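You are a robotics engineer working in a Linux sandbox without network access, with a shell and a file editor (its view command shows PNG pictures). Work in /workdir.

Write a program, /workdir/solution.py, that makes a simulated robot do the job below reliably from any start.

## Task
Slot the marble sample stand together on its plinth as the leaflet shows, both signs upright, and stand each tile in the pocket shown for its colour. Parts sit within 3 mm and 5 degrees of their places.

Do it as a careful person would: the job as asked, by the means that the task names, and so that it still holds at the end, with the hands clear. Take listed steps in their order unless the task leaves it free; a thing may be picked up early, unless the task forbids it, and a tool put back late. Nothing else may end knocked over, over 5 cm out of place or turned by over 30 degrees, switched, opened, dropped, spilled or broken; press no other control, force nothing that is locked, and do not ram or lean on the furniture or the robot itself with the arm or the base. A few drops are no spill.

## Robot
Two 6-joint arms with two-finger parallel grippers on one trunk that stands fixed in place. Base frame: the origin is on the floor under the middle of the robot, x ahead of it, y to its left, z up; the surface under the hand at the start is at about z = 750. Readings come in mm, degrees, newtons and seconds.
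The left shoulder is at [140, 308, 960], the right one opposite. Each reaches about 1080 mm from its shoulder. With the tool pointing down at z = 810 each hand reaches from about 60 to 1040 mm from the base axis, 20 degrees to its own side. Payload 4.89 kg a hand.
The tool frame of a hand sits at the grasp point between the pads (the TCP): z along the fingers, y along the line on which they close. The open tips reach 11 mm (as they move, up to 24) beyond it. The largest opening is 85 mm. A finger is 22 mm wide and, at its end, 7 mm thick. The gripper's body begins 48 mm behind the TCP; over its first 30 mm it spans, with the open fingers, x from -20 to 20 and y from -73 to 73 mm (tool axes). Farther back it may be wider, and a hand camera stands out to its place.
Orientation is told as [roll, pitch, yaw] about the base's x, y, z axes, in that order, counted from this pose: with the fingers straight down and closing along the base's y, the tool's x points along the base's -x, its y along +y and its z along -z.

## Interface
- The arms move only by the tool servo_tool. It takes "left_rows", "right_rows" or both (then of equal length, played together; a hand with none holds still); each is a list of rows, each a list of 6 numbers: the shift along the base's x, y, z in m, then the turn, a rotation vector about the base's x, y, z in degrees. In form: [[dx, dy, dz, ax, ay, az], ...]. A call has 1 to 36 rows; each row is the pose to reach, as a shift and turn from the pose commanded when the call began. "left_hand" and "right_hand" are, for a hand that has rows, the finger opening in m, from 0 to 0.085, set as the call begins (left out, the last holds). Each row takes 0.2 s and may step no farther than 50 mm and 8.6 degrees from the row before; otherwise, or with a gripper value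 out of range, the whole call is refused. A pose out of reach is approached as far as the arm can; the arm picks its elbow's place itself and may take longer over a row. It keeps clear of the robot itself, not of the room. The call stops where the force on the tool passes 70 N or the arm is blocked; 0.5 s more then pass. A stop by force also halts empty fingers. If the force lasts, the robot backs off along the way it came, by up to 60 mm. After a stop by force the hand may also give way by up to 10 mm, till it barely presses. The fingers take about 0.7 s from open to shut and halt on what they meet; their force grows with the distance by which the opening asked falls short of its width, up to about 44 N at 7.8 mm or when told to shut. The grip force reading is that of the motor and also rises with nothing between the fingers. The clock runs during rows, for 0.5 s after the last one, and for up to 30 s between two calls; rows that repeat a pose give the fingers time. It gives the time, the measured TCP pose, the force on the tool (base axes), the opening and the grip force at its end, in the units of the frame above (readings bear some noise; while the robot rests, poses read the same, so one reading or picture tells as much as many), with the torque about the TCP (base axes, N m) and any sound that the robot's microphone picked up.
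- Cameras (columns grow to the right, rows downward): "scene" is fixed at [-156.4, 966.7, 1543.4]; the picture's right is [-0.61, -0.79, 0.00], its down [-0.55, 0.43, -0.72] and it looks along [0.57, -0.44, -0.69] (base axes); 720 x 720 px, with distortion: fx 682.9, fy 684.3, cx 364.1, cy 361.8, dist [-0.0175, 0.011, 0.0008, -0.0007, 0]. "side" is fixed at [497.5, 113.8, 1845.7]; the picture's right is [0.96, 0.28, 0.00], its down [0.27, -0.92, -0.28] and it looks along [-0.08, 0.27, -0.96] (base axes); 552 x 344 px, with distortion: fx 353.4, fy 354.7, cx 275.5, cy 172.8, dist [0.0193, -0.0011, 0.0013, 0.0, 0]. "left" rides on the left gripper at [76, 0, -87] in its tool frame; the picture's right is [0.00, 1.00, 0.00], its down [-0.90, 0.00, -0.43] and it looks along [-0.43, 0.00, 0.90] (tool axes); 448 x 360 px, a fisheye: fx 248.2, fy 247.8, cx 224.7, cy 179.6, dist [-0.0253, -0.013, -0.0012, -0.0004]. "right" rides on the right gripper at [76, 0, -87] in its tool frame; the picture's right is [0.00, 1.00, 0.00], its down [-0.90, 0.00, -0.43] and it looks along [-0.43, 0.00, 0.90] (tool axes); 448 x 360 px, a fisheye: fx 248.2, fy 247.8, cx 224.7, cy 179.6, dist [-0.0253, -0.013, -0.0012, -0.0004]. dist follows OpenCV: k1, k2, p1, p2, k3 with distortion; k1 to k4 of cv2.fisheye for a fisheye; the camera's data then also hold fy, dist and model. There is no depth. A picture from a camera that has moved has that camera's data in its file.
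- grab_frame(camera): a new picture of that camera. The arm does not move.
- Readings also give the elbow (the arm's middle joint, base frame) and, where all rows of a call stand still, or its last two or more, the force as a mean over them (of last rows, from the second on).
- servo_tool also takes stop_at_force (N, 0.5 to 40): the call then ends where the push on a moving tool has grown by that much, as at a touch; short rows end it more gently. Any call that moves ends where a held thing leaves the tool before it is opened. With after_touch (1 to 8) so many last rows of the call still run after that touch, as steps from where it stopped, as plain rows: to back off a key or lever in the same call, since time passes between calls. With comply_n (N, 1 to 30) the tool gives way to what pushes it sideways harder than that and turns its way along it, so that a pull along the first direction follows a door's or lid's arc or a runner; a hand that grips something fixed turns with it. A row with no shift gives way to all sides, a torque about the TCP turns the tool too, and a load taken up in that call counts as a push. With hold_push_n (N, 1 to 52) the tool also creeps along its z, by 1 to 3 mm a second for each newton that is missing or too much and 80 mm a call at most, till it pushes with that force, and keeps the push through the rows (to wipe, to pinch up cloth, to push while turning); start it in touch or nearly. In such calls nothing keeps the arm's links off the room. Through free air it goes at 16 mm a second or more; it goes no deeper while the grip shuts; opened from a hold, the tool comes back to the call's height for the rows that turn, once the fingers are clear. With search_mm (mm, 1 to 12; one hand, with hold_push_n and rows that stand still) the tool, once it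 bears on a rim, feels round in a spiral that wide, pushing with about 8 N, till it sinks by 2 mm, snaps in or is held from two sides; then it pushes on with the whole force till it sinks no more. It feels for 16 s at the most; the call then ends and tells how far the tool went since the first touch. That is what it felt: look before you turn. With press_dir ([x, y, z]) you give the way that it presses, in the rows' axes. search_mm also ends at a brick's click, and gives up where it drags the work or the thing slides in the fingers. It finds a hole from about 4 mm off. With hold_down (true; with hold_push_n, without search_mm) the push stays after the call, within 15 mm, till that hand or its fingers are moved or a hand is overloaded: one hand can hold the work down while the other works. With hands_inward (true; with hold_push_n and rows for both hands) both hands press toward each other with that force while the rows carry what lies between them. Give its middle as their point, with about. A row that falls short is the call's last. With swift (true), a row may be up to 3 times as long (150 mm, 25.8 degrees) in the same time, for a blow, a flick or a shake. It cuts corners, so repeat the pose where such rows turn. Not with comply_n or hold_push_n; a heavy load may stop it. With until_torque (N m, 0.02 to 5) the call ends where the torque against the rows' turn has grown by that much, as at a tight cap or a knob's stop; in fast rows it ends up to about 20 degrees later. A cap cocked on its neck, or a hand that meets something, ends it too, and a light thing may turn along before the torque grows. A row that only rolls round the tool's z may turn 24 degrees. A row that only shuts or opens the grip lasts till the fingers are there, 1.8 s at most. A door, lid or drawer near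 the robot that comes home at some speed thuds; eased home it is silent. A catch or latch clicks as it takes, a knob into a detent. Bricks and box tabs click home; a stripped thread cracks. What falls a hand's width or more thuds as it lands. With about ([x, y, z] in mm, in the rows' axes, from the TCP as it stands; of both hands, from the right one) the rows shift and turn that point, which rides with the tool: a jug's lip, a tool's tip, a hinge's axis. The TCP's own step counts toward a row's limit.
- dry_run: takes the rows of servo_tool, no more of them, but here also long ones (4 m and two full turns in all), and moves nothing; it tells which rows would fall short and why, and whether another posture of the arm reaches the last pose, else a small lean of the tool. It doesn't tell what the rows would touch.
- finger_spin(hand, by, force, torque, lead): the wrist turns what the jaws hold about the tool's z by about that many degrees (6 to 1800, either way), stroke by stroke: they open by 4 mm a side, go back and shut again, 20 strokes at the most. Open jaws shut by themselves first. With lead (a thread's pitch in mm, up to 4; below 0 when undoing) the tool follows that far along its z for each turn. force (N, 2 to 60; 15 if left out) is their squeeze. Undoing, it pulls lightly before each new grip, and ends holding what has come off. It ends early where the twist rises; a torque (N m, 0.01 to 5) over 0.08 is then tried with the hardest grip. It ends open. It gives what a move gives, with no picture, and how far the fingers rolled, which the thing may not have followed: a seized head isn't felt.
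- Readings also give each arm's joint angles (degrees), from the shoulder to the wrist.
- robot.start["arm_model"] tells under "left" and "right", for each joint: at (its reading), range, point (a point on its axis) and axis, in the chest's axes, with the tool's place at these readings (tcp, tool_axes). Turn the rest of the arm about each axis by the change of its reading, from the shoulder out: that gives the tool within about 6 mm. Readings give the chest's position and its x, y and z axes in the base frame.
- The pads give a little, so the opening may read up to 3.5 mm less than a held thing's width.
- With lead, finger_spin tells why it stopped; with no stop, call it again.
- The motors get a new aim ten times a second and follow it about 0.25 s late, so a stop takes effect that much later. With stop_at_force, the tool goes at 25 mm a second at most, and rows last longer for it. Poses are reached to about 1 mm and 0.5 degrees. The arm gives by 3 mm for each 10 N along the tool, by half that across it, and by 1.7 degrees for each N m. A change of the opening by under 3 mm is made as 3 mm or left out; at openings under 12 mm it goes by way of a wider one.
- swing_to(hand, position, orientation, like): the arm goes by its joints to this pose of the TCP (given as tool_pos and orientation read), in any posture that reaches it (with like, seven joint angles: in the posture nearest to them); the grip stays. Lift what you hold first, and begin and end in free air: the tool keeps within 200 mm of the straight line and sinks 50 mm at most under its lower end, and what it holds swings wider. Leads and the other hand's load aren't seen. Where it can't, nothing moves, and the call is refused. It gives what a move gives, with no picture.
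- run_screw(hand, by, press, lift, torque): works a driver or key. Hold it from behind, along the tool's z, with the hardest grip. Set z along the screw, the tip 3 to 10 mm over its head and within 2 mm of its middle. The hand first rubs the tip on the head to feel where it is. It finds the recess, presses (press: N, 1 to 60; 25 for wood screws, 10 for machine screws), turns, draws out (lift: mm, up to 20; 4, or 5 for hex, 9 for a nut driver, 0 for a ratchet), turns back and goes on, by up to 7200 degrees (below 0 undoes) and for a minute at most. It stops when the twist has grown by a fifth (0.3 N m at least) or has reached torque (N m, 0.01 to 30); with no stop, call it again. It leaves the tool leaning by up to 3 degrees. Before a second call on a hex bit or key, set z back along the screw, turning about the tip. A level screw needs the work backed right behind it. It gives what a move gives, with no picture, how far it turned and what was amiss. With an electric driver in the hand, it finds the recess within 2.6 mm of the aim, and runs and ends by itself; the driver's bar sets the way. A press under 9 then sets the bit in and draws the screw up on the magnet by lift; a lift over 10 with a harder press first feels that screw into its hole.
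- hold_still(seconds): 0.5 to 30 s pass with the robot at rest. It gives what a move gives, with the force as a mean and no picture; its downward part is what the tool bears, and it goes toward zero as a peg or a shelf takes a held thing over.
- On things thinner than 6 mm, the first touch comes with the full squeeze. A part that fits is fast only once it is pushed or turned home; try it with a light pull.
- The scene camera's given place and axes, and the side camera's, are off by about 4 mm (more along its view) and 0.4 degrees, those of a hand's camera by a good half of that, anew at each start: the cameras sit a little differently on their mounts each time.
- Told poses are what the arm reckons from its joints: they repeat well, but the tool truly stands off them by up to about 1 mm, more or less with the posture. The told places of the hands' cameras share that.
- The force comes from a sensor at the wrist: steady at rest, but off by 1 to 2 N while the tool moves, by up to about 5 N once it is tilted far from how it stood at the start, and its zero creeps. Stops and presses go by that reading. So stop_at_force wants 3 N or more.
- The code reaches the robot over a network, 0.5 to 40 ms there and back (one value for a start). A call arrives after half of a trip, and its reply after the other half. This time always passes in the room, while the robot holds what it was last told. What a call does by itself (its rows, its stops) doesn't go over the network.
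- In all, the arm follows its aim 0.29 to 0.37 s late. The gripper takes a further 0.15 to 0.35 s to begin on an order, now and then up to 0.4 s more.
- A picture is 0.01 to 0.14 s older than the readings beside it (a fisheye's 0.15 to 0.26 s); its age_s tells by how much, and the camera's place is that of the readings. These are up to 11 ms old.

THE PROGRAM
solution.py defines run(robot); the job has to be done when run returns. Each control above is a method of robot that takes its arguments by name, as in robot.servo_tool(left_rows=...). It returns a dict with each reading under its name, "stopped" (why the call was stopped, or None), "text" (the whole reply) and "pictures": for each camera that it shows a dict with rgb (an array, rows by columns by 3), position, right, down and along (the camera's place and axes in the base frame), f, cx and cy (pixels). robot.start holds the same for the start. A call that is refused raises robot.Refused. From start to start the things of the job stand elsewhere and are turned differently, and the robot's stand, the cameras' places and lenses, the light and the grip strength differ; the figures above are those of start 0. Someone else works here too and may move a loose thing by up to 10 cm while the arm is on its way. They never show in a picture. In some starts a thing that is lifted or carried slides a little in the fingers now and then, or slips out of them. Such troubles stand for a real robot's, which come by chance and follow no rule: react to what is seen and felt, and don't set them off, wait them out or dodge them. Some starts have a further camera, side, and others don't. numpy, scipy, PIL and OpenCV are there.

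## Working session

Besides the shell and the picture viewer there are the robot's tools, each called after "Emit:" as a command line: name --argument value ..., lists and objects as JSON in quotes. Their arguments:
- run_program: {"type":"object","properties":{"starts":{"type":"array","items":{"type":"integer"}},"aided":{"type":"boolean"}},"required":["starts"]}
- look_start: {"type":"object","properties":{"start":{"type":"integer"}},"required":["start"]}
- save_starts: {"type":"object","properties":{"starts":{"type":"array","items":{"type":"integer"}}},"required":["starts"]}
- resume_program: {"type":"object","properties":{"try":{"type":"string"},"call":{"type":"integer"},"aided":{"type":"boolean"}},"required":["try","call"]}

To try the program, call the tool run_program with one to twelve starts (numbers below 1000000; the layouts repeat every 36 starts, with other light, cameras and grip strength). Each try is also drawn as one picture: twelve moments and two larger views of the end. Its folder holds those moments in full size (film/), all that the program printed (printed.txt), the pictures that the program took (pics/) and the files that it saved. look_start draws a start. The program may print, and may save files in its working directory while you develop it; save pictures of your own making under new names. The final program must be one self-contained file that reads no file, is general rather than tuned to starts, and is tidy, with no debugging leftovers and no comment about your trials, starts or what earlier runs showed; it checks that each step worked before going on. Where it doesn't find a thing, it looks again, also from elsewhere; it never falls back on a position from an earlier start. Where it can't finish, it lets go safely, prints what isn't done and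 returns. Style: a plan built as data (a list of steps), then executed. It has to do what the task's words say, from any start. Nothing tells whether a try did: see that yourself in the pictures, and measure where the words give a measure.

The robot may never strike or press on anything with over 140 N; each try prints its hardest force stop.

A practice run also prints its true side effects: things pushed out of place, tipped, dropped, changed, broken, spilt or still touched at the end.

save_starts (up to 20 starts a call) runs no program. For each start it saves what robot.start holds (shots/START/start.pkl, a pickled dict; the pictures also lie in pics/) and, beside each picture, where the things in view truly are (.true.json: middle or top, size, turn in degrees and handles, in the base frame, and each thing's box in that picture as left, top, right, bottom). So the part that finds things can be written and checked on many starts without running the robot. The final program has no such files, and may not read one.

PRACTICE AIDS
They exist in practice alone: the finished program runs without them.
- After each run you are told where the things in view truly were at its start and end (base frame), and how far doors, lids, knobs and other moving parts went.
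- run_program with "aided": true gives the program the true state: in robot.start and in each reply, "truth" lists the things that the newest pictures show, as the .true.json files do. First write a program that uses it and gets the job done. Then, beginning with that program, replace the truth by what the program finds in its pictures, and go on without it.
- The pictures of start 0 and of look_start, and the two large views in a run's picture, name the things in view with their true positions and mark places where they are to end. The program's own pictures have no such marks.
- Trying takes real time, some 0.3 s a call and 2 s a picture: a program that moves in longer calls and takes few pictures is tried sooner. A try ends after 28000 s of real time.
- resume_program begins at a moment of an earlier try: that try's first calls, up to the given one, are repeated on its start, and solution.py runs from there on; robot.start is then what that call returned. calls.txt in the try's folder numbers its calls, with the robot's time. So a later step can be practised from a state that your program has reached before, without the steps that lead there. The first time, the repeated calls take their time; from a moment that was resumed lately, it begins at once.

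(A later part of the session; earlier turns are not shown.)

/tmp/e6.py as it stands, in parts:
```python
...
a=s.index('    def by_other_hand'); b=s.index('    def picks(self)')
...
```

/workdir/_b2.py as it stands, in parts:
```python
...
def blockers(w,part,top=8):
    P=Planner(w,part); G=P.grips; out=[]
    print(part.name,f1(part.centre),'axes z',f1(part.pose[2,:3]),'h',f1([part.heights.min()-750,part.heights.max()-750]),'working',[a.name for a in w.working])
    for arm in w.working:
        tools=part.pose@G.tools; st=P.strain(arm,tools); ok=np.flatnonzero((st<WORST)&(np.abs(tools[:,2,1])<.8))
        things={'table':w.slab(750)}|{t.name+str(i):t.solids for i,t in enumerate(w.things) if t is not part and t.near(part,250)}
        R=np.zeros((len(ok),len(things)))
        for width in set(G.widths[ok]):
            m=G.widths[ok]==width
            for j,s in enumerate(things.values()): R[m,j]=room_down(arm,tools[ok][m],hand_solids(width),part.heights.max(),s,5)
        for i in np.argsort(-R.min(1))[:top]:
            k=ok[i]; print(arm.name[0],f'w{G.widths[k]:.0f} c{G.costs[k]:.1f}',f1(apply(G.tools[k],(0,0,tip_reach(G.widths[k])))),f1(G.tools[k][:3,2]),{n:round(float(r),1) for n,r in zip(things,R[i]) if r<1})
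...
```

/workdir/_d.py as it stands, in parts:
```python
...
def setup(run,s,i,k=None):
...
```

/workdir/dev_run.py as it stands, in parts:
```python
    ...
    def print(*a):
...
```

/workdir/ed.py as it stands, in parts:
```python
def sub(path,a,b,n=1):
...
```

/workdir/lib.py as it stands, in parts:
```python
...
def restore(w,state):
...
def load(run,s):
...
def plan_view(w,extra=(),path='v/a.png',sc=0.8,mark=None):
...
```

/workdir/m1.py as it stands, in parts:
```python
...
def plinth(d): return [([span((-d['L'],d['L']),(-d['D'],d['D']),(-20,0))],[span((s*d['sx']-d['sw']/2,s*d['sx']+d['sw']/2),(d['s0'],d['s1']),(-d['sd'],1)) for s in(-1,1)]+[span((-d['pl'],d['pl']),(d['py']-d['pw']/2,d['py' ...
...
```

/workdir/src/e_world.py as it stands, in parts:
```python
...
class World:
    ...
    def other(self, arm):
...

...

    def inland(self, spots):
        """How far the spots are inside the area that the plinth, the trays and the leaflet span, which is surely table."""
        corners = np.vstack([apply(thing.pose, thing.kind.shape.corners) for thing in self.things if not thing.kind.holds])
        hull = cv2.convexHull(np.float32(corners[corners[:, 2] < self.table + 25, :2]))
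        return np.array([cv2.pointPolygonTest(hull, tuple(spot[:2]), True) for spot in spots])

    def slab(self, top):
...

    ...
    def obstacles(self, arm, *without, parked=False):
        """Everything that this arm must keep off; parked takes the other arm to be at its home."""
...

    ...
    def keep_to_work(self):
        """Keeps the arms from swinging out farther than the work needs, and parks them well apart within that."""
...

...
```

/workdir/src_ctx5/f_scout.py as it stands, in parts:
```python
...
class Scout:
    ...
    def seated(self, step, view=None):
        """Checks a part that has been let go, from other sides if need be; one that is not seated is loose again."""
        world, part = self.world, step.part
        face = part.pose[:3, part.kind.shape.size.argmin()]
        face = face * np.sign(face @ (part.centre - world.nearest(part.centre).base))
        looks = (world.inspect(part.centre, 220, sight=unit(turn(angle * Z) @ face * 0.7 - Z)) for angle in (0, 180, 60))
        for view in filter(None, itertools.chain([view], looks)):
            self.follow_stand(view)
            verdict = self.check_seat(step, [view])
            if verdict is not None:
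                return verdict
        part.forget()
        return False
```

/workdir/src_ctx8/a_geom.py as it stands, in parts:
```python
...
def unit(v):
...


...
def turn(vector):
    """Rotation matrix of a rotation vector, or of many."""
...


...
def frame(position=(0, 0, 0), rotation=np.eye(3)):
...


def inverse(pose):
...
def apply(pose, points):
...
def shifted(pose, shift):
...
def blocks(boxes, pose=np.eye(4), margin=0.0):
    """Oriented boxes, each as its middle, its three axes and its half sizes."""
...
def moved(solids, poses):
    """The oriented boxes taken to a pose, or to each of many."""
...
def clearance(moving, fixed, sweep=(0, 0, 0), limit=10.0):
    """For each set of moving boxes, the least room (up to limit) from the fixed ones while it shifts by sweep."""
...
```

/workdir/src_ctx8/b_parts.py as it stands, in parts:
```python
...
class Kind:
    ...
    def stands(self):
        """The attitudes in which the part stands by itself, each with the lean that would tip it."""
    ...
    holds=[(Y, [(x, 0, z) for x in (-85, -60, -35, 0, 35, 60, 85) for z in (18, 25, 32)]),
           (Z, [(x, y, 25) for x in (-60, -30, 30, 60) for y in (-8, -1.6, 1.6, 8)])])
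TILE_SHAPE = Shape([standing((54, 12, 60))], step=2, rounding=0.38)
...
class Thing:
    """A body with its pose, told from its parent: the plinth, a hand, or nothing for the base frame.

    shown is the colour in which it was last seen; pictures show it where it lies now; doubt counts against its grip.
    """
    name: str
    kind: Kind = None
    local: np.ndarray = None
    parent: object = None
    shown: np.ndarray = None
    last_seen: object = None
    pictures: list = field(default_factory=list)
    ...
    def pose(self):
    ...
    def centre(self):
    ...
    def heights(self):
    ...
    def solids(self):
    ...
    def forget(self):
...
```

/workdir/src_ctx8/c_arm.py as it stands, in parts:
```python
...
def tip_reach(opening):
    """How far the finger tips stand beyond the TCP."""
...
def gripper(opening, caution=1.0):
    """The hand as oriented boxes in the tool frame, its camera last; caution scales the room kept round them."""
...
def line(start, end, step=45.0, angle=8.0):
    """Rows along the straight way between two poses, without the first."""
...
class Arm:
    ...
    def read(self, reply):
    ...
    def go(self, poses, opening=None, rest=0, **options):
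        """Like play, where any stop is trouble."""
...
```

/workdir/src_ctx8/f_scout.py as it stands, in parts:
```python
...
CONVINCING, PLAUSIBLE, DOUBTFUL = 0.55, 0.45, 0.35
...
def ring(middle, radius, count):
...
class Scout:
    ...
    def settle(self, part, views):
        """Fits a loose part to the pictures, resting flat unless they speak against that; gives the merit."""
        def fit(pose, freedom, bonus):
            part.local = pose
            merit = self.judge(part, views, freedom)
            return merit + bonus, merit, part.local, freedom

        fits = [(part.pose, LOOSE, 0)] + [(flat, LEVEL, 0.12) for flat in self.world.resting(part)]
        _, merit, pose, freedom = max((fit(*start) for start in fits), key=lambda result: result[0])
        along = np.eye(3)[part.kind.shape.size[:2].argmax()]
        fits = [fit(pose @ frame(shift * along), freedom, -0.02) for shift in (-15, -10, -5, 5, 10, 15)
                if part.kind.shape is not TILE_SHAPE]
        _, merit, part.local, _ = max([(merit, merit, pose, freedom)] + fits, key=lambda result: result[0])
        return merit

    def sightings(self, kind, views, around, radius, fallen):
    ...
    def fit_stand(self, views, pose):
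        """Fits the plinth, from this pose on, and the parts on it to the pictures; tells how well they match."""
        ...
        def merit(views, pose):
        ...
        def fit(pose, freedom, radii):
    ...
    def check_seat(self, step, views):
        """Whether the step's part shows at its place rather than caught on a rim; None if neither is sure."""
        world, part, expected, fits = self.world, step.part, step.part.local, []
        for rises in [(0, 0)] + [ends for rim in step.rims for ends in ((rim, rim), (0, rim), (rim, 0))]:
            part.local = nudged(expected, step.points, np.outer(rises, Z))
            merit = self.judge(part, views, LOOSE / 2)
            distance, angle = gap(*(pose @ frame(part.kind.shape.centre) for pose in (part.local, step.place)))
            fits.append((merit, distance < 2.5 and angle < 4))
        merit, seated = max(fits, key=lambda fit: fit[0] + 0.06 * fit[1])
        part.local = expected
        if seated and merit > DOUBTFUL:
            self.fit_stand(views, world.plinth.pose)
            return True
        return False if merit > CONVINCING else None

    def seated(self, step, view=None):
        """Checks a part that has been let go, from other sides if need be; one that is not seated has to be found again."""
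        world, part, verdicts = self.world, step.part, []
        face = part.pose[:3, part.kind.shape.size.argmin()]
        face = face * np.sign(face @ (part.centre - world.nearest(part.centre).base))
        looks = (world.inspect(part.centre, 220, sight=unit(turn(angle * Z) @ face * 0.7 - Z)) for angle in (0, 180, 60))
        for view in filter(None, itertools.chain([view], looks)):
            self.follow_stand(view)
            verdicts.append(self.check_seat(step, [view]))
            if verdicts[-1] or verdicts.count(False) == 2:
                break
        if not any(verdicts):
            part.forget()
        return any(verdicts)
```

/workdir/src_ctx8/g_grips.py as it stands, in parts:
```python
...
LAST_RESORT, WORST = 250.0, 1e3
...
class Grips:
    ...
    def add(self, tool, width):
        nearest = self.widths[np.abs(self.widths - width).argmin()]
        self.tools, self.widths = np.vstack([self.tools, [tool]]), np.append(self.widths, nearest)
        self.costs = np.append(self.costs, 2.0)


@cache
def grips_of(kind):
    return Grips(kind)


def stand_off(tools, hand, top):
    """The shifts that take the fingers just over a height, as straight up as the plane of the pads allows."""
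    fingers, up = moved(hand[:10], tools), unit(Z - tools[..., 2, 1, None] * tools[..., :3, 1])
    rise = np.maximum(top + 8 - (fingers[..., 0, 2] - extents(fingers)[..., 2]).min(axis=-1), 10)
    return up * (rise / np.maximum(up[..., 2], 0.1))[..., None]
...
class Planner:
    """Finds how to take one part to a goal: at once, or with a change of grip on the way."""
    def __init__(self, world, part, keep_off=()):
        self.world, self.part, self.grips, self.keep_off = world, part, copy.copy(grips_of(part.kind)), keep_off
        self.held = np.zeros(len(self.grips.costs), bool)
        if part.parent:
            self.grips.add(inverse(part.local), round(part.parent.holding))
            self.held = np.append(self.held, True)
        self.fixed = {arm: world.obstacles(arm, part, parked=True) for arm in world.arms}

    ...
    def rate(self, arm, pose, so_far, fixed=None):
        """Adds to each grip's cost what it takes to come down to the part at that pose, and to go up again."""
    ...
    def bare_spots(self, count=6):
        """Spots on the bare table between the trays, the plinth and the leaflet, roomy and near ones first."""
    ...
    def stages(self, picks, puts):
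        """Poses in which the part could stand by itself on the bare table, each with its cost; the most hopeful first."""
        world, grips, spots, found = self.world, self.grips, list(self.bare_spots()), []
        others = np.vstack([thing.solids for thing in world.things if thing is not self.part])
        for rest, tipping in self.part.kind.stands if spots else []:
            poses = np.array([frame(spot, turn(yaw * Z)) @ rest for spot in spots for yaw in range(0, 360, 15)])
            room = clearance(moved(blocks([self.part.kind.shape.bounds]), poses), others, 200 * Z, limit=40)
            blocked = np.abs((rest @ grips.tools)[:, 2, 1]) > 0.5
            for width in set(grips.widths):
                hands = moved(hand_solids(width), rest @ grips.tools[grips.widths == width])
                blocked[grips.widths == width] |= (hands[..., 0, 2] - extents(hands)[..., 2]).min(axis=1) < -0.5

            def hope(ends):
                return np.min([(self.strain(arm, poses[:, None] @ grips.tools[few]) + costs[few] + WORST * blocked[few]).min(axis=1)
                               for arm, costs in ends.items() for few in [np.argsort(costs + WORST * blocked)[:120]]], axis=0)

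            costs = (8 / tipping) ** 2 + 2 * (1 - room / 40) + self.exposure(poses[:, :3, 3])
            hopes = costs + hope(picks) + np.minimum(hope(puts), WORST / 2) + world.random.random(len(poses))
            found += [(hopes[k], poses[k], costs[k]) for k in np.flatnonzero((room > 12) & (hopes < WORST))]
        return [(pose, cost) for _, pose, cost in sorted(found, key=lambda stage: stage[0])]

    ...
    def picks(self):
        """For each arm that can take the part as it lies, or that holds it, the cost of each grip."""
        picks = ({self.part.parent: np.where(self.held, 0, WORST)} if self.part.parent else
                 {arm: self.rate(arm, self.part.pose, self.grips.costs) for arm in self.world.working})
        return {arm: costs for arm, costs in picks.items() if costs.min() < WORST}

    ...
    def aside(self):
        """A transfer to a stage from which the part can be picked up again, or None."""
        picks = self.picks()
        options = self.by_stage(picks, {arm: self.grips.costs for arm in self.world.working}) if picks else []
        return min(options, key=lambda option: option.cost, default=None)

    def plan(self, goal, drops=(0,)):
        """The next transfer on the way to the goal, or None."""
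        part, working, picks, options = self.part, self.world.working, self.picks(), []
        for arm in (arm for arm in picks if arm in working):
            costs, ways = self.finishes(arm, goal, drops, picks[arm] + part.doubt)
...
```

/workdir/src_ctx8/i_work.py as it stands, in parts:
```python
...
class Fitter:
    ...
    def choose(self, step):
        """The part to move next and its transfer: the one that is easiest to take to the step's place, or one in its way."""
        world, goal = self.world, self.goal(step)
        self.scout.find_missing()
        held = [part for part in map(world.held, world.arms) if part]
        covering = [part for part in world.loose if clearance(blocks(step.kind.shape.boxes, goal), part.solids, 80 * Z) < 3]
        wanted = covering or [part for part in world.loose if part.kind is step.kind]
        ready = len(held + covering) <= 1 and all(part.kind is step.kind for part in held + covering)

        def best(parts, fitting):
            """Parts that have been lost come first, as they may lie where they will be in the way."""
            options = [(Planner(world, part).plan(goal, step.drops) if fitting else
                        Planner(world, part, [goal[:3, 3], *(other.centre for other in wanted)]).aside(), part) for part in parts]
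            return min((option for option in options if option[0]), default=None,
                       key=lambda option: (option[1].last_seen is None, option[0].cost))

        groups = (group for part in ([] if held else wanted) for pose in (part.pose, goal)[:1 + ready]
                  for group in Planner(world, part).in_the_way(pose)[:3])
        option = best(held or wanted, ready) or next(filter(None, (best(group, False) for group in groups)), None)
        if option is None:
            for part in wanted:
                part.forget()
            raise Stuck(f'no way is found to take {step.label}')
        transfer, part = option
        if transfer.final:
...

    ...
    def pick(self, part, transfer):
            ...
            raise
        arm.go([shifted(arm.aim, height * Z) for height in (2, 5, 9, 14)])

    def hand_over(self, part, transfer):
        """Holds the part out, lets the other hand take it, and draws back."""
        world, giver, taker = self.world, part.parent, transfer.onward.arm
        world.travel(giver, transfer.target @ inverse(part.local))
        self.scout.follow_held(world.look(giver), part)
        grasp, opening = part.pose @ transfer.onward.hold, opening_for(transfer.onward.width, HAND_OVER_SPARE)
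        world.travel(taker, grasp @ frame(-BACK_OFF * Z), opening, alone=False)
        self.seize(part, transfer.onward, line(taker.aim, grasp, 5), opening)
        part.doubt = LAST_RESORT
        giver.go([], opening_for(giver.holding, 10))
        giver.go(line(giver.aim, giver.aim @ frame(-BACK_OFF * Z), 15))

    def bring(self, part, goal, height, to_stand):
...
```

```bash
cd /workdir && cat dev_x.py | head -40; sed -n 1,92p src/a_geom.py
```

```text
def run(robot):
    instrument(robot); w = World(robot); s = Scout(w); np.set_printoptions(precision=2, suppress=True)
    try:
        s.survey(); arm = w.working[0]; c = w.plinth.centre
        for roll in (100, -100, 60):
            v = w.inspect(c, 230, roll=roll); poses = []
            for k in range(4):
                w.plinth.local = w.plinth.local.copy(); refine([v], w.things, {w.plinth: AS_SEEN}); poses.append((arm.pose, inverse(v.pose) @ w.plinth.pose))
                arm.go([]); v = w.look(arm)
            print([(np.round(gap(p[0], poses[-1][0]), 2).tolist(), np.round(gap(p[1], poses[-1][1]), 2).tolist()) for p in poses[:3]])
        side = min((p for p in w.parts if p.kind is SIDE), key=lambda p: np.linalg.norm(p.centre - arm.base)); plate, header = w.parts[:2]
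        for p, spot, axis in ((side, (0, 53, 135), X), (plate, (0, 0, 18), Y), (header, (90, 0, 20), Y)):
            for sign in (-1, 1):
                v = w.inspect(apply(p.pose, spot), 170 if p is side else 200, sight=unit(sign * p.pose[:3, :3] @ axis - 0.6 * Z)); print(p.name, v and v.number)
    finally: dump(robot, w)
import copy
import itertools
from dataclasses import dataclass, field, replace
from functools import cache, cached_property

import cv2
import numpy as np
from scipy.linalg import block_diag
from scipy.optimize import least_squares, linear_sum_assignment
from scipy.spatial import cKDTree
from scipy.spatial.transform import Rotation

# ---------------------------------------------------------------- geometry (mm, degrees)

X, Y, Z = np.eye(3)


def unit(v):
    return v / (np.linalg.norm(v, axis=-1, keepdims=True) + 1e-12)


def dot(a, b):
    return np.einsum('...i,...i->...', a, b)


def angle_between(a, b):
    return np.degrees(np.arccos(np.clip(dot(a, b), -1, 1)))


def turn(vector):
    """Rotation matrix of a rotation vector, or of many."""
    return Rotation.from_rotvec(np.array(vector, float), degrees=True).as_matrix()


def turn_of(matrix):
    """Rotation vector of a rotation matrix."""
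    return Rotation.from_matrix(matrix[:3, :3]).as_rotvec(degrees=True)


def frame(position=(0, 0, 0), rotation=np.eye(3)):
    pose = np.zeros(np.broadcast_shapes(np.shape(position)[:-1], rotation.shape[:-2]) + (4, 4))
    pose[..., :3, :3], pose[..., :3, 3], pose[..., 3, 3] = rotation, position, 1
    return pose


def inverse(pose):
    return frame(-pose[:3, :3].T @ pose[:3, 3], pose[:3, :3].T)


def apply(pose, points):
    return np.asarray(points, float) @ pose[:3, :3].T + pose[:3, 3]


def shifted(pose, shift):
    return frame(pose[..., :3, 3] + shift, pose[..., :3, :3])


def gap(a, b):
    """Distance and angle between two poses."""
    cosine = (np.trace(a[:3, :3].T @ b[:3, :3]) - 1) / 2
    return np.linalg.norm(a[:3, 3] - b[:3, 3]), np.degrees(np.arccos(np.clip(cosine, -1, 1)))


def blend(a, b, share):
    return frame(a[:3, 3] + share * (b[:3, 3] - a[:3, 3]),
                 turn(share * turn_of(b[:3, :3] @ a[:3, :3].T)) @ a[:3, :3])


def nudged(pose, points, shifts):
    """The pose after two points on either side of its origin are shifted a little, all in its own axes."""
    axis = points[1] - points[0]
    return pose @ frame(shifts.mean(axis=0), turn(np.degrees(np.cross(axis, shifts[1] - shifts[0])) / dot(axis, axis)))


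def box(size, centre=(0, 0, 0)):
    return np.array([np.subtract(centre, np.divide(size, 2)), np.add(centre, np.divide(size, 2))])


def span(x, y, z):
    return np.array([x, y, z], float).T


class Shape:
    """A solid made of boxes with box-shaped cuts, sampled along its edges and faces.

    Rounded edges draw its outline in by about rounding.
    """

    def __init__(self, solids, cuts=(), step=3.0, rounding=0.05):
        every, self.step, self.rounding = np.array([*solids, *cuts]), step, rounding
        self.bounds = np.array([np.min(solids, axis=(0, 1)), np.max(solids, axis=(0, 1))])
        self.centre = self.bounds.mean(axis=0)
```

```bash
cd /workdir && grep -h " seat " runs/01[578]_start*/notes.txt | awk '{for(i=1;i<=NF;i++) if($i=="True"||$i=="False"||$i=="None"){split($(i+1),a,"/"); d=a[2]-a[1]; k=$i" "(d<0.005?"0":d<0.025?"<.02":d<0.045?"<.04":d<0.065?"<.06":">.06"); c[k]++}} END{for(k in c) print k,c[k]}' | sort; grep -E " seat .* (False|None) " runs/01[578]_start*/notes.txt | sed 's/notes.txt: *//; s/runs.//' | cut -c1-150
```

```text
False >.06 3
None 0 2
None <.06 1
None >.06 13
True 0 531
True <.02 3
015_start21/[521s #264 v83] seat the right side None 0.23/0.33 (0.0 0.1 0.0)(-0.0 0.0 -0.0) ERR(0.1 1.8 -6.3)t6/0
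015_start21/[527s #267 v84] seat the right side None 0.32/0.37 (0.1 -0.0 0.0)(0.0 0.0 -0.0) ERR(0.5 1.3 -6.0)t6/0
015_start21/[530s #269 v85] seat the right side None 0.35/0.35 (0.1 -0.1 0.0)(0.0 0.0 -0.0) ERR(0.3 1.5 -5.9)t6/0
017_start31/[300s #147 v42] seat the right side False 0.30/0.77 (0.1 -0.0 0.0)(0.0 0.0 -0.0) ERR(-0.4 -6.1 -4.8)t5/0
017_start31/[304s #149 v43] seat the right side None 0.28/0.53 (0.0 0.0 0.0)(0.0 0.0 -0.0) ERR(-0.2 -5.9 -4.8)t5/0
017_start31/[308s #151 v44] seat the right side False 0.30/0.74 (-0.0 -0.0 0.0)(0.0 -0.0 0.0) ERR(-0.8 -5.9 -4.9)t5/0
017_start35/[401s #183 v58] seat the left side None 0.22/0.31 (0.1 0.1 -0.0)(-0.0 0.0 -0.0) ERR(0.8 -12.3 -16.1)t20/0
017_start35/[405s #185 v59] seat the left side None 0.10/0.22 (0.1 0.1 -0.0)(-0.0 0.0 -0.0) ERR(0.7 -12.3 -16.3)t20/0
017_start35/[409s #187 v60] seat the left side None 0.20/0.20 (0.1 -0.0 -0.0)(0.0 0.0 -0.0) ERR(1.3 -13.1 -15.5)t20/0
017_start35/[480s #221 v72] seat the left side None 0.21/0.29 (0.0 0.1 0.0)(-0.0 0.0 -0.0) ERR(0.6 -10.3 -14.7)t18/0
017_start35/[484s #223 v73] seat the left side None 0.10/0.24 (0.1 0.0 0.0)(-0.0 0.0 0.0) ERR(0.8 -10.2 -15.2)t18/0
017_start35/[488s #225 v74] seat the left side None 0.15/0.26 (0.1 0.0 0.0)(-0.0 0.0 -0.0) ERR(1.1 -10.6 -14.8)t18/0
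017_start35/[561s #262 v88] seat the left side None 0.20/0.29 (-0.0 -0.0 0.0)(0.0 -0.0 0.0) ERR(0.5 -8.4 -13.7)t16/0
017_start35/[565s #264 v89] seat the left side None 0.13/0.23 (-0.0 -0.1 0.0)(0.0 -0.0 0.0) ERR(0.7 -8.7 -14.2)t16/0
017_start35/[569s #266 v90] seat the left side None 0.15/0.35 (-0.1 -0.0 0.0)(0.0 -0.0 0.0) ERR(0.8 -8.6 -13.9)t16/0
017_start35/[1173s #560 v183] seat the left side None 0.24/0.35 (0.0 -0.0 -0.0)(0.0 -0.0 0.0) ERR(0.1 -6.3 -10.8)t12/0
017_start35/[1177s #562 v184] seat the left side None 0.20/0.27 (-0.0 -0.0 -0.0)(0.0 0.0 -0.0) ERR(0.2 -5.9 -11.2)t12/0
017_start35/[1181s #564 v185] seat the left side None 0.19/0.37 (0.0 -0.1 -0.0)(0.0 0.0 -0.0) ERR(0.7 -6.4 -10.7)t12/0
018_start34/[1148s #608 v177] seat the header sign False 0.60/0.72 (0.5 0.2 -0.0)(0.0 0.0 -0.1) ERR(-1.3 4.2 -6.7)t4/0
```

```bash
cd /workdir && python - <<'EOF'
from ed import sub
# seat check
sub('src/f_scout.py','''        """Whether the step's part shows at its place rather than caught on a rim; None if neither is sure."""''',
'''        """Whether the step's part shows at its place rather than caught on a rim; each sight against it wants one more for it."""''')
sub('src/f_scout.py','''        merit, seated = max(fits, key=lambda fit: fit[0] + 0.06 * fit[1])
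        part.local = expected
        if seated and merit > DOUBTFUL:
            self.fit_stand(views, world.plinth.pose)
            return True
        return False if merit > CONVINCING else None
''','''        merit, seated = max(fits, key=lambda fit: fit[0] + 0.02 * fit[1])
        part.local = expected
        if seated and merit > DOUBTFUL:
            self.fit_stand(views, world.plinth.pose)
            if not part.doubt:
                return True
            part.doubt -= 1
        elif merit > CONVINCING:
            part.doubt += 1
        return False
''')
sub('src/f_scout.py','''        world, part, verdicts = self.world, step.part, []
''','''        world, part = self.world, step.part
''')
sub('src/f_scout.py','''            verdicts.append(self.check_seat(step, [view]))
            if verdicts[-1] or verdicts.count(False) == 2:
                break
        if not any(verdicts):
            part.forget()
        return any(verdicts)''','''            if self.check_seat(step, [view]):
                return True
            if part.doubt > 1:
                break
        part.forget()
        return False''')
sub('src/b_parts.py','''doubt counts against its grip.''','''doubt counts against its grip or seat.''')
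# unsunk
sub('src/e_world.py','''    def inland(self, spots):''','''    def unsunk(self, part):
        """The part's pose, raised out of the table, a tray or the plinth if it dips into them a little."""
        poses = shifted(part.pose, np.arange(0, 3.1, 0.5)[:, None] * Z)
        ground = np.vstack([self.slab(self.table)] + [thing.solids for thing in (self.plinth, *self.trays) if thing.known])
        return poses[np.argmax(clearance(moved(blocks(part.kind.shape.boxes), poses), ground) > -0.5)]

    def inland(self, spots):''')
sub('src/f_scout.py','''        _, merit, part.local, _ = max([(merit, merit, pose, freedom)] + fits, key=lambda result: result[0])
        return merit
''','''        _, merit, part.local, _ = max([(merit, merit, pose, freedom)] + fits, key=lambda result: result[0])
        part.local = self.world.unsunk(part)
''')
sub('src/f_scout.py','''resting flat unless they speak against that; gives the merit."""''','''resting flat unless they speak against that."""''')
# header holds
sub('src/b_parts.py','''for x in (-60, -30, 30, 60) for y in (-8, -1.6, 1.6, 8)''','''for x in (-88, -60, -30, 30, 60, 88) for y in (-8, -1.6, 1.6, 8)''')
# askew
sub('src/g_grips.py','''        self.costs = np.append(self.costs, 2.0)
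''','''        self.costs = np.append(self.costs, 2.0)

    def level(self, pose):
        """Turns the grips till the fingers close level on the part at that pose, and lowers them to its lower edge."""
        tools = pose @ self.tools
        closing, tips = tools[:, :3, 1], tools[:, :3, 3] + tip_reach(self.widths)[:, None] * tools[:, :3, 2]
        slopes = np.abs(closing[:, 2])
        turns = turn(np.degrees(np.cross(closing, unit(closing * (1, 1, 0)))))
        lowered = tips - np.maximum(slopes * self.widths / 2 - 0.5, 0)[:, None] * Z
        self.tools = inverse(pose) @ frame(lowered, turns) @ frame(-tips) @ tools
        self.costs = self.costs + np.where((slopes > 0.05) & (slopes < 0.55) & (self.widths > 20), 10 * slopes, WORST)
''')
sub('src/g_grips.py','''        self.held = np.zeros(len(self.grips.costs), bool)
''','''        self.held, self.stands = np.zeros(len(self.grips.costs), bool), part.kind.stands
''')
sub('src/g_grips.py','''for rest, tipping in self.part.kind.stands if spots else []:''','''for rest, tipping in self.stands if spots else []:''')
sub('src/g_grips.py','''        """A transfer to a stage from which the part can be picked up again, or None."""
        picks = self.picks()
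''','''        """A transfer to a stage from which the part can be picked up again, or None.

        A leaning part that gives no square grip is taken by two edges, to fall flat where it is let go.
        """
        part, picks = self.part, self.picks()
        if not picks and part.parent is None:
            self.grips.level(part.pose)
            self.stands, picks = [(shifted(part.pose, -np.array([*part.centre[:2], part.heights.min()])), 45)], self.picks()
''')
sub('src/i_work.py','''        option = best(held or wanted, ready) or next(filter(None, (best(group, False) for group in groups)), None)
''','''        option = best(held or wanted, ready) or next(filter(None, (best(group, False) for group in groups)), None)
        option = option or best(held or wanted, False)
''')
sub('src/i_work.py','''        arm.go([shifted(arm.aim, height * Z) for height in (2, 5, 9, 14)])
''','''        arm.go([shifted(arm.aim, height * Z) for height in (2, 5, 9, 14)])
        self.draw_out(part)

    def draw_out(self, part):
        """If the held part is under a part of the stand, takes it aside to where it can rise."""
        world, arm = self.world, part.parent
        if any(clearance(part.solids, other.solids, 200 * Z) < 2 for other in world.fitted):
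            shifts = np.array([shift for radius in range(5, 90, 5) for shift in ring(np.zeros(3), radius, 16)])
            hand, fixed = np.vstack([gripper(round(arm.holding)), blocks(part.kind.shape.boxes, part.local)]), world.obstacles(arm)
            here, there = (arm.solids(shifted(arm.aim, share * shifts), hand) for share in (0, 1))
            free = (clearance(here, fixed, shifts) > min(clearance(here[0], fixed), 1) - 0.5) & (clearance(there, fixed, 200 * Z) > 4)
            if free.any():
                arm.go(line(arm.aim, shifted(arm.aim, shifts[free.argmax()]), 5))
''')
EOF
grep -n "settle(" src/*.py dev_*.py _*.py | grep -v "arm.settle\|def settle" ; python - <<'EOF'
from _d import *
for s,k in ((31,75),(33,128)):
    w,L,f,plan,rb=setup(18,s,6,k); p=w.parts[1]; p.local=w.unsunk(p); print(p.centre,p.heights.min())
    t0=time.time(); part,t=f.choose(plan[6]); print(f.notes,part.name,t.target[:3,3],apply(t.hold,(0,0,tip_reach(t.width))),(part.pose@t.hold)[:3,:3],time.time()-t0)
    tool=part.pose@t.hold; print('tip z',apply(tool,[(x,y,tip_reach(t.width)) for x in(-11,11) for y in(-25,25)])[:,2]-750, 'corners',np.sort(p.heights)-750)
EOF
```

```text
src/f_scout.py:126:        self.settle(part, part.pictures)
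src/f_scout.py:272:            self.settle(part, part.pictures)
src/f_scout.py:300:        self.settle(part, part.pictures + views)
_cf.py:18:        sc.settle(p,old+views); sc.judge(p,views,AS_SETTLED); near=sc.surroundings(p); sup,ln_=refine(views[-1:],near,{p:AS_EXPECTED},(3,2,1.5,1.5))[p]; mer=sc.judge(p,views[-1:],AS_EXPECTED)
_k.py:19:                    m=sc.settle(p,views); o+=f' {p.name[:6]} {m:.2f}'
_m.py:10:for p in w.loose: S.settle(p,V)
[592.97 398.21 769.74] 761.3858269933155
['<whi>lS4w12'] white tile [364.84 407.23 749.95] [ 0.  0. 30.] [[-0.   -1.   -0.  ]
 [-0.99  0.   -0.13]
 [ 0.13 -0.   -0.99]] 3.2781221866607666
tip z [32.52 32.51 35.39 35.38] corners [11.39 14.32 17.31 19.23 20.25 22.17 25.16 28.09]
[630.32 271.02 762.83] 749.913223222488Traceback (most recent call last):
  File "/workdir/_d.py", line 19, in choose
    try: p,t=oc(step)
             ~~^^^^^^
  File "/tmp/sol_9685.py", line 1943, in choose
    raise Stuck(f'no way is found to take {step.label}')
lib.Stuck: no way is found to take the header sign

During handling of the above exception, another exception occurred:

Traceback (most recent call last):
  File "<stdin>", line 4, in <module>
  File "/workdir/_d.py", line 20, in choose
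    except Stuck: f.notes.append('STUCK'); raise KeyError
                                           ^^^^^^^^^^^^^^
KeyError
```

```bash
cd /workdir && python - <<'EOF'
from _b2 import *
import _b2
w,L=load(18,33); w.keep_to_work(); restore(w,L['views'][128]['state']); p=w.parts[1]; p.local=w.unsunk(p)
oi=Planner.__init__
def init(s,*a): oi(s,*a); s.grips.level(p.pose)
Planner.__init__=init
blockers(w,p,10)
Planner.__init__=oi
P=Planner(w,p); P.grips.level(p.pose); pk=P.picks(); print({a.name:np.sort(c)[:5] for a,c in pk.items()})
print(list(P.bare_spots()))
EOF
```

```text
header sign (630.3 271.0 762.8) axes z (-0.0 0.9 0.4) h (-0.1 25.8) working ['left']
l w6 c1002.3 (-85.0 -2.1 31.1) (-0.4 -0.7 -0.6) {}
l w6 c1002.2 (-85.0 -2.1 24.1) (-0.4 -0.7 -0.6) {}
l w6 c1002.0 (-35.0 -2.1 31.1) (-0.0 -0.8 -0.6) {'tray2': -3.3}
l w6 c1001.6 (0.0 -2.1 31.1) (-0.0 -0.8 -0.6) {'tray2': -3.4}
l w6 c1001.6 (0.0 -2.1 31.1) (-0.0 -0.8 -0.6) {'tray2': -3.4}
l w6 c1002.0 (35.0 -2.1 31.1) (-0.0 -0.8 -0.6) {'tray2': -3.5}
l w6 c1000.5 (35.0 -2.1 31.1) (-0.0 -0.8 -0.6) {'tray2': -3.5}
l w6 c1002.7 (60.0 -2.1 31.1) (-0.0 -0.8 -0.6) {'tray2': -3.6}
l w6 c1001.2 (60.0 -2.1 31.1) (-0.0 -0.8 -0.6) {'tray2': -3.6}
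l w6 c1002.4 (85.0 -2.1 31.1) (-0.0 -0.8 -0.6) {'tray2': -3.7}
{}
[array([379.1 , 404.23, 749.85]), array([379.1 , 464.23, 749.85]), array([364.1 , 524.23, 749.85]), array([634.1 , 359.23, 749.85]), array([634.1 , 419.23, 749.85]), array([619.1 , 584.23, 749.85])]
```

```bash
cd /workdir && sed -i 's/ok=np.flatnonzero((st<WORST)&/ok=np.flatnonzero((G.costs<WORST)\&(st<WORST)\&/' _b2.py && python - <<'EOF'
from _b2 import *
import _b2
w,L=load(18,33); w.keep_to_work(); restore(w,L['views'][128]['state']); p=w.parts[1]; p.local=w.unsunk(p)
oi=Planner.__init__
def init(s,*a): oi(s,*a); s.grips.level(p.pose)
Planner.__init__=init
blockers(w,p,14)
print(apply(inverse(w.leaflet.pose),p.centre), w.leaflet.pose, apply(p.pose,p.kind.shape.corners))
EOF
```

```text
header sign (630.3 271.0 762.8) axes z (-0.0 0.9 0.4) h (-0.1 25.8) working ['left']
l w50 c6.8 (-60.0 -10.1 21.4) (-0.0 -0.9 -0.4) {'leaflet1': -7.4, 'tray2': -6.4}
l w50 c6.8 (-60.0 -10.1 21.4) (-0.0 -0.9 -0.4) {'leaflet1': -7.4, 'tray2': -6.4}
l w50 c6.9 (-60.0 -10.1 21.4) (-0.1 -0.9 -0.4) {'table': -0.5, 'leaflet1': -7.0, 'tray2': -7.6}
l w50 c6.9 (-60.0 -10.1 21.4) (-0.1 -0.9 -0.4) {'table': -0.5, 'leaflet1': -7.0, 'tray2': -7.6}
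l w50 c6.6 (-60.0 -16.5 21.4) (-0.0 -0.9 -0.4) {'table': -4.8, 'leaflet1': -8.0, 'tray2': -6.4}
l w50 c6.6 (-60.0 -16.5 21.4) (-0.0 -0.9 -0.4) {'table': -4.8, 'leaflet1': -8.0, 'tray2': -6.4}
l w50 c6.6 (-60.0 -16.5 21.4) (-0.1 -0.9 -0.4) {'table': -6.4, 'leaflet1': -6.9, 'tray2': -8.4}
l w50 c6.6 (-60.0 -16.5 21.4) (-0.1 -0.9 -0.4) {'table': -6.4, 'leaflet1': -6.9, 'tray2': -8.4}
l w50 c7.0 (-60.0 -10.1 21.4) (0.1 -0.9 -0.4) {'table': -0.4, 'leaflet1': -8.9, 'tray2': -6.3, 'side7': -0.8}
l w50 c7.0 (-60.0 -10.1 21.4) (0.1 -0.9 -0.4) {'table': -0.4, 'leaflet1': -8.9, 'tray2': -6.3, 'side7': -0.8}
l w50 c6.8 (-60.0 -10.1 21.4) (-0.3 -0.9 -0.4) {'table': -2.0, 'leaflet1': -7.0, 'tray2': -8.9}
l w50 c6.8 (-60.0 -10.1 21.4) (-0.3 -0.9 -0.4) {'table': -2.0, 'leaflet1': -7.0, 'tray2': -8.9}
l w50 c8.2 (-88.0 -10.1 21.4) (-0.1 -0.9 -0.4) {'table': -0.4, 'plinth0': 0.3, 'leaflet1': -9.0, 'side7': 0.5, 'rail8': -0.3}
l w50 c8.2 (-88.0 -10.1 21.4) (-0.1 -0.9 -0.4) {'table': -0.4, 'plinth0': 0.3, 'leaflet1': -9.0, 'side7': 0.5, 'rail8': -0.3}
[ 43.28 -61.49  36.27] [[  0.04   0.48  -0.87 689.85]
 [ -1.     0.03  -0.03 317.3 ]
 [  0.01   0.88   0.48 798.66]
 [  0.     0.     0.     1.  ]] [[657.97 391.88 750.79]
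 [611.95 394.01 770.22]
 [660.3  391.75 756.32]
 [614.28 393.88 775.75]
 [646.36 148.16 749.91]
 [600.34 150.29 769.35]
 [648.68 148.03 755.44]
 [602.66 150.15 774.87]]
```

```bash
cd /workdir && python - <<'EOF'
from ed import sub
s=open('src/g_grips.py').read()
a=s.index('    def level(self, pose):'); b=s.index('@cache\ndef grips_of')
s=s[:a]+'''    def level(self, pose):
        """Turns the grips about the lower finger's tip, till they close more or less level on the part at that pose."""
        slopes = np.abs((pose @ self.tools)[:, 2, 1])
        chosen = (slopes > 0.05) & (slopes < 0.55) & (self.widths > 20)
        tools, widths, costs = pose @ self.tools[chosen], self.widths[chosen], self.costs[chosen]
        uphill = tools[:, :3, 1] * np.sign(tools[:, 2, 1, None])
        tips = tools[:, :3, 3] + tip_reach(widths)[:, None] * tools[:, :3, 2] - widths[:, None] / 2 * uphill
        turns = np.degrees(np.cross(uphill, unit(uphill * (1, 1, 0))))
        ways = list(itertools.product((0.45, 1.0), (0.3, 1.6)))
        self.tools = np.vstack([inverse(pose) @ frame(tips + rise * Z, turn(share * turns)) @ frame(-tips) @ tools for share, rise in ways])
        self.widths, self.costs = np.tile(widths, len(ways)), np.concatenate([costs + 4 * share + 3 * rise for share, rise in ways])


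'''+s[b:]
open('src/g_grips.py','w').write(s)
sub('src/g_grips.py','''            self.grips.level(part.pose)
''','''            self.grips.level(part.pose)
            self.held = np.zeros(len(self.grips.costs), bool)
''')
sub('src/g_grips.py','''if costs.min() < WORST}''','''if (costs < WORST).any()}''')
EOF
python - <<'EOF'
from _d import *
for s,k in ((31,75),(33,128)):
    w,L,f,plan,rb=setup(18,s,6,k); p=w.parts[1]; p.local=w.unsunk(p); print(p.centre,p.heights.min())
    t0=time.time(); part,t=f.choose(plan[6]); print(f.notes,part.name,t.target[:3,3],apply(t.hold,(0,0,tip_reach(t.width))),(part.pose@t.hold)[:3,:3],time.time()-t0)
    tool=part.pose@t.hold; print('tip z',apply(tool,[(x,y,tip_reach(t.width)) for x in(-11,11) for y in(-25,25)])[:,2]-750, 'corners',np.sort(p.heights)-750)
    try: f.fit(plan[6])
    except KeyError: pass
    print(f.notes)
EOF
```

```text
[592.97 398.21 769.74] 761.3858269933155
['<whi>lS4w12'] white tile [364.84 407.23 749.95] [ 0.  0. 30.] [[-0.   -1.   -0.  ]
 [-0.99  0.   -0.13]
 [ 0.13 -0.   -0.99]] 2.8806917667388916
tip z [32.52 32.51 35.39 35.38] corners [11.39 14.32 17.31 19.23 20.25 22.17 25.16 28.09]
['<whi>lS4w12', '<whi>lS4w12', 'lH34w50', 'lF0w6']
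[630.32 271.02 762.83] 749.913223222488Traceback (most recent call last):
  File "/workdir/_d.py", line 19, in choose
    try: p,t=oc(step)
             ~~^^^^^^
  File "/tmp/sol_9733.py", line 1946, in choose
    raise Stuck(f'no way is found to take {step.label}')
lib.Stuck: no way is found to take the header sign

During handling of the above exception, another exception occurred:

Traceback (most recent call last):
  File "<stdin>", line 4, in <module>
  File "/workdir/_d.py", line 20, in choose
    except Stuck: f.notes.append('STUCK'); raise KeyError
                                           ^^^^^^^^^^^^^^
KeyError
```

```bash
cd /workdir && python - <<'EOF'
from _b2 import *
import _b2
w,L=load(18,33); w.keep_to_work(); restore(w,L['views'][128]['state']); p=w.parts[1]; p.local=w.unsunk(p)
oi=Planner.__init__
def init(s,*a): oi(s,*a); s.grips.level(p.pose)
Planner.__init__=init
blockers(w,p,10)
EOF
```

```text
header sign (630.3 271.0 762.8) axes z (-0.0 0.9 0.4) h (-0.1 25.8) working ['left']
l w50 c10.7 (88.0 -4.5 25.2) (-0.0 -1.0 -0.2) {'table': 0.1}
l w50 c10.7 (88.0 -4.5 25.2) (-0.0 -1.0 -0.2) {'table': 0.1}
l w50 c6.8 (88.0 -5.7 24.7) (-0.0 -1.0 -0.2) {'table': -1.2, 'tray2': -0.2}
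l w50 c6.8 (88.0 -5.7 24.7) (-0.0 -1.0 -0.2) {'table': -1.2, 'tray2': -0.2}
l w50 c10.9 (88.0 -4.5 25.2) (-0.1 -1.0 -0.2) {'table': -1.4, 'tray2': -0.4}
l w50 c10.9 (88.0 -4.5 25.2) (-0.1 -1.0 -0.2) {'table': -1.4, 'tray2': -0.4}
l w50 c7.0 (88.0 -5.7 24.7) (-0.1 -1.0 -0.2) {'table': -2.7, 'tray2': -1.7}
l w50 c7.0 (88.0 -5.7 24.7) (-0.1 -1.0 -0.2) {'table': -2.7, 'tray2': -1.7}
l w50 c9.6 (60.0 -4.5 25.2) (-0.3 -1.0 -0.2) {'table': -2.7, 'leaflet1': -1.5, 'tray2': -1.8}
l w50 c9.6 (60.0 -4.5 25.2) (-0.3 -1.0 -0.2) {'table': -2.7, 'leaflet1': -1.5, 'tray2': -1.8}
```

```bash
cd /workdir && python - <<'EOF'
from _b2 import *
w,L=load(18,33); w.keep_to_work(); restore(w,L['views'][128]['state']); p=w.parts[1]; p.local=w.unsunk(p)
P=Planner(w,p); print(P.picks()); t=P.aside(); print(t and t.cost)
pk=P.picks(); print({a.name:np.sort(c)[:5] for a,c in pk.items()})
st=P.stages(pk,{a:P.grips.costs for a in w.working}); print(len(st))
a=w.arms[0]
for pose,c in st[:5]: print(pose[:3,3],c,P.rate(a,pose,pk[a]).min())
EOF
```

```text
{}
None
{'left': array([  12.49,   12.49, 1004.28, 1004.28, 1004.34])}
0
```

```bash
cd /workdir && python - <<'EOF'
from _b2 import *
w,L=load(18,33); w.keep_to_work(); restore(w,L['views'][128]['state']); p=w.parts[1]; p.local=w.unsunk(p)
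P=Planner(w,p); P.aside(); rest=P.stands[0][0]; spots=list(P.bare_spots())
others = np.vstack([thing.solids for thing in w.things if thing is not p])
poses = np.array([frame(spot, turn(yaw * Z)) @ rest for spot in spots for yaw in range(0, 360, 15)])
room = clearance(moved(blocks([p.kind.shape.bounds]), poses), others, 200 * Z, limit=40)
print(np.array(spots),room.reshape(6,-1).max(1))
plan_view(w,mark=p)
EOF
```

```text
[[379.1  404.23 749.85]
 [379.1  464.23 749.85]
 [364.1  524.23 749.85]
 [634.1  359.23 749.85]
 [634.1  419.23 749.85]
 [619.1  584.23 749.85]] [-11.23   5.8   -7.43  -3.07  -5.5   -0.24]
```

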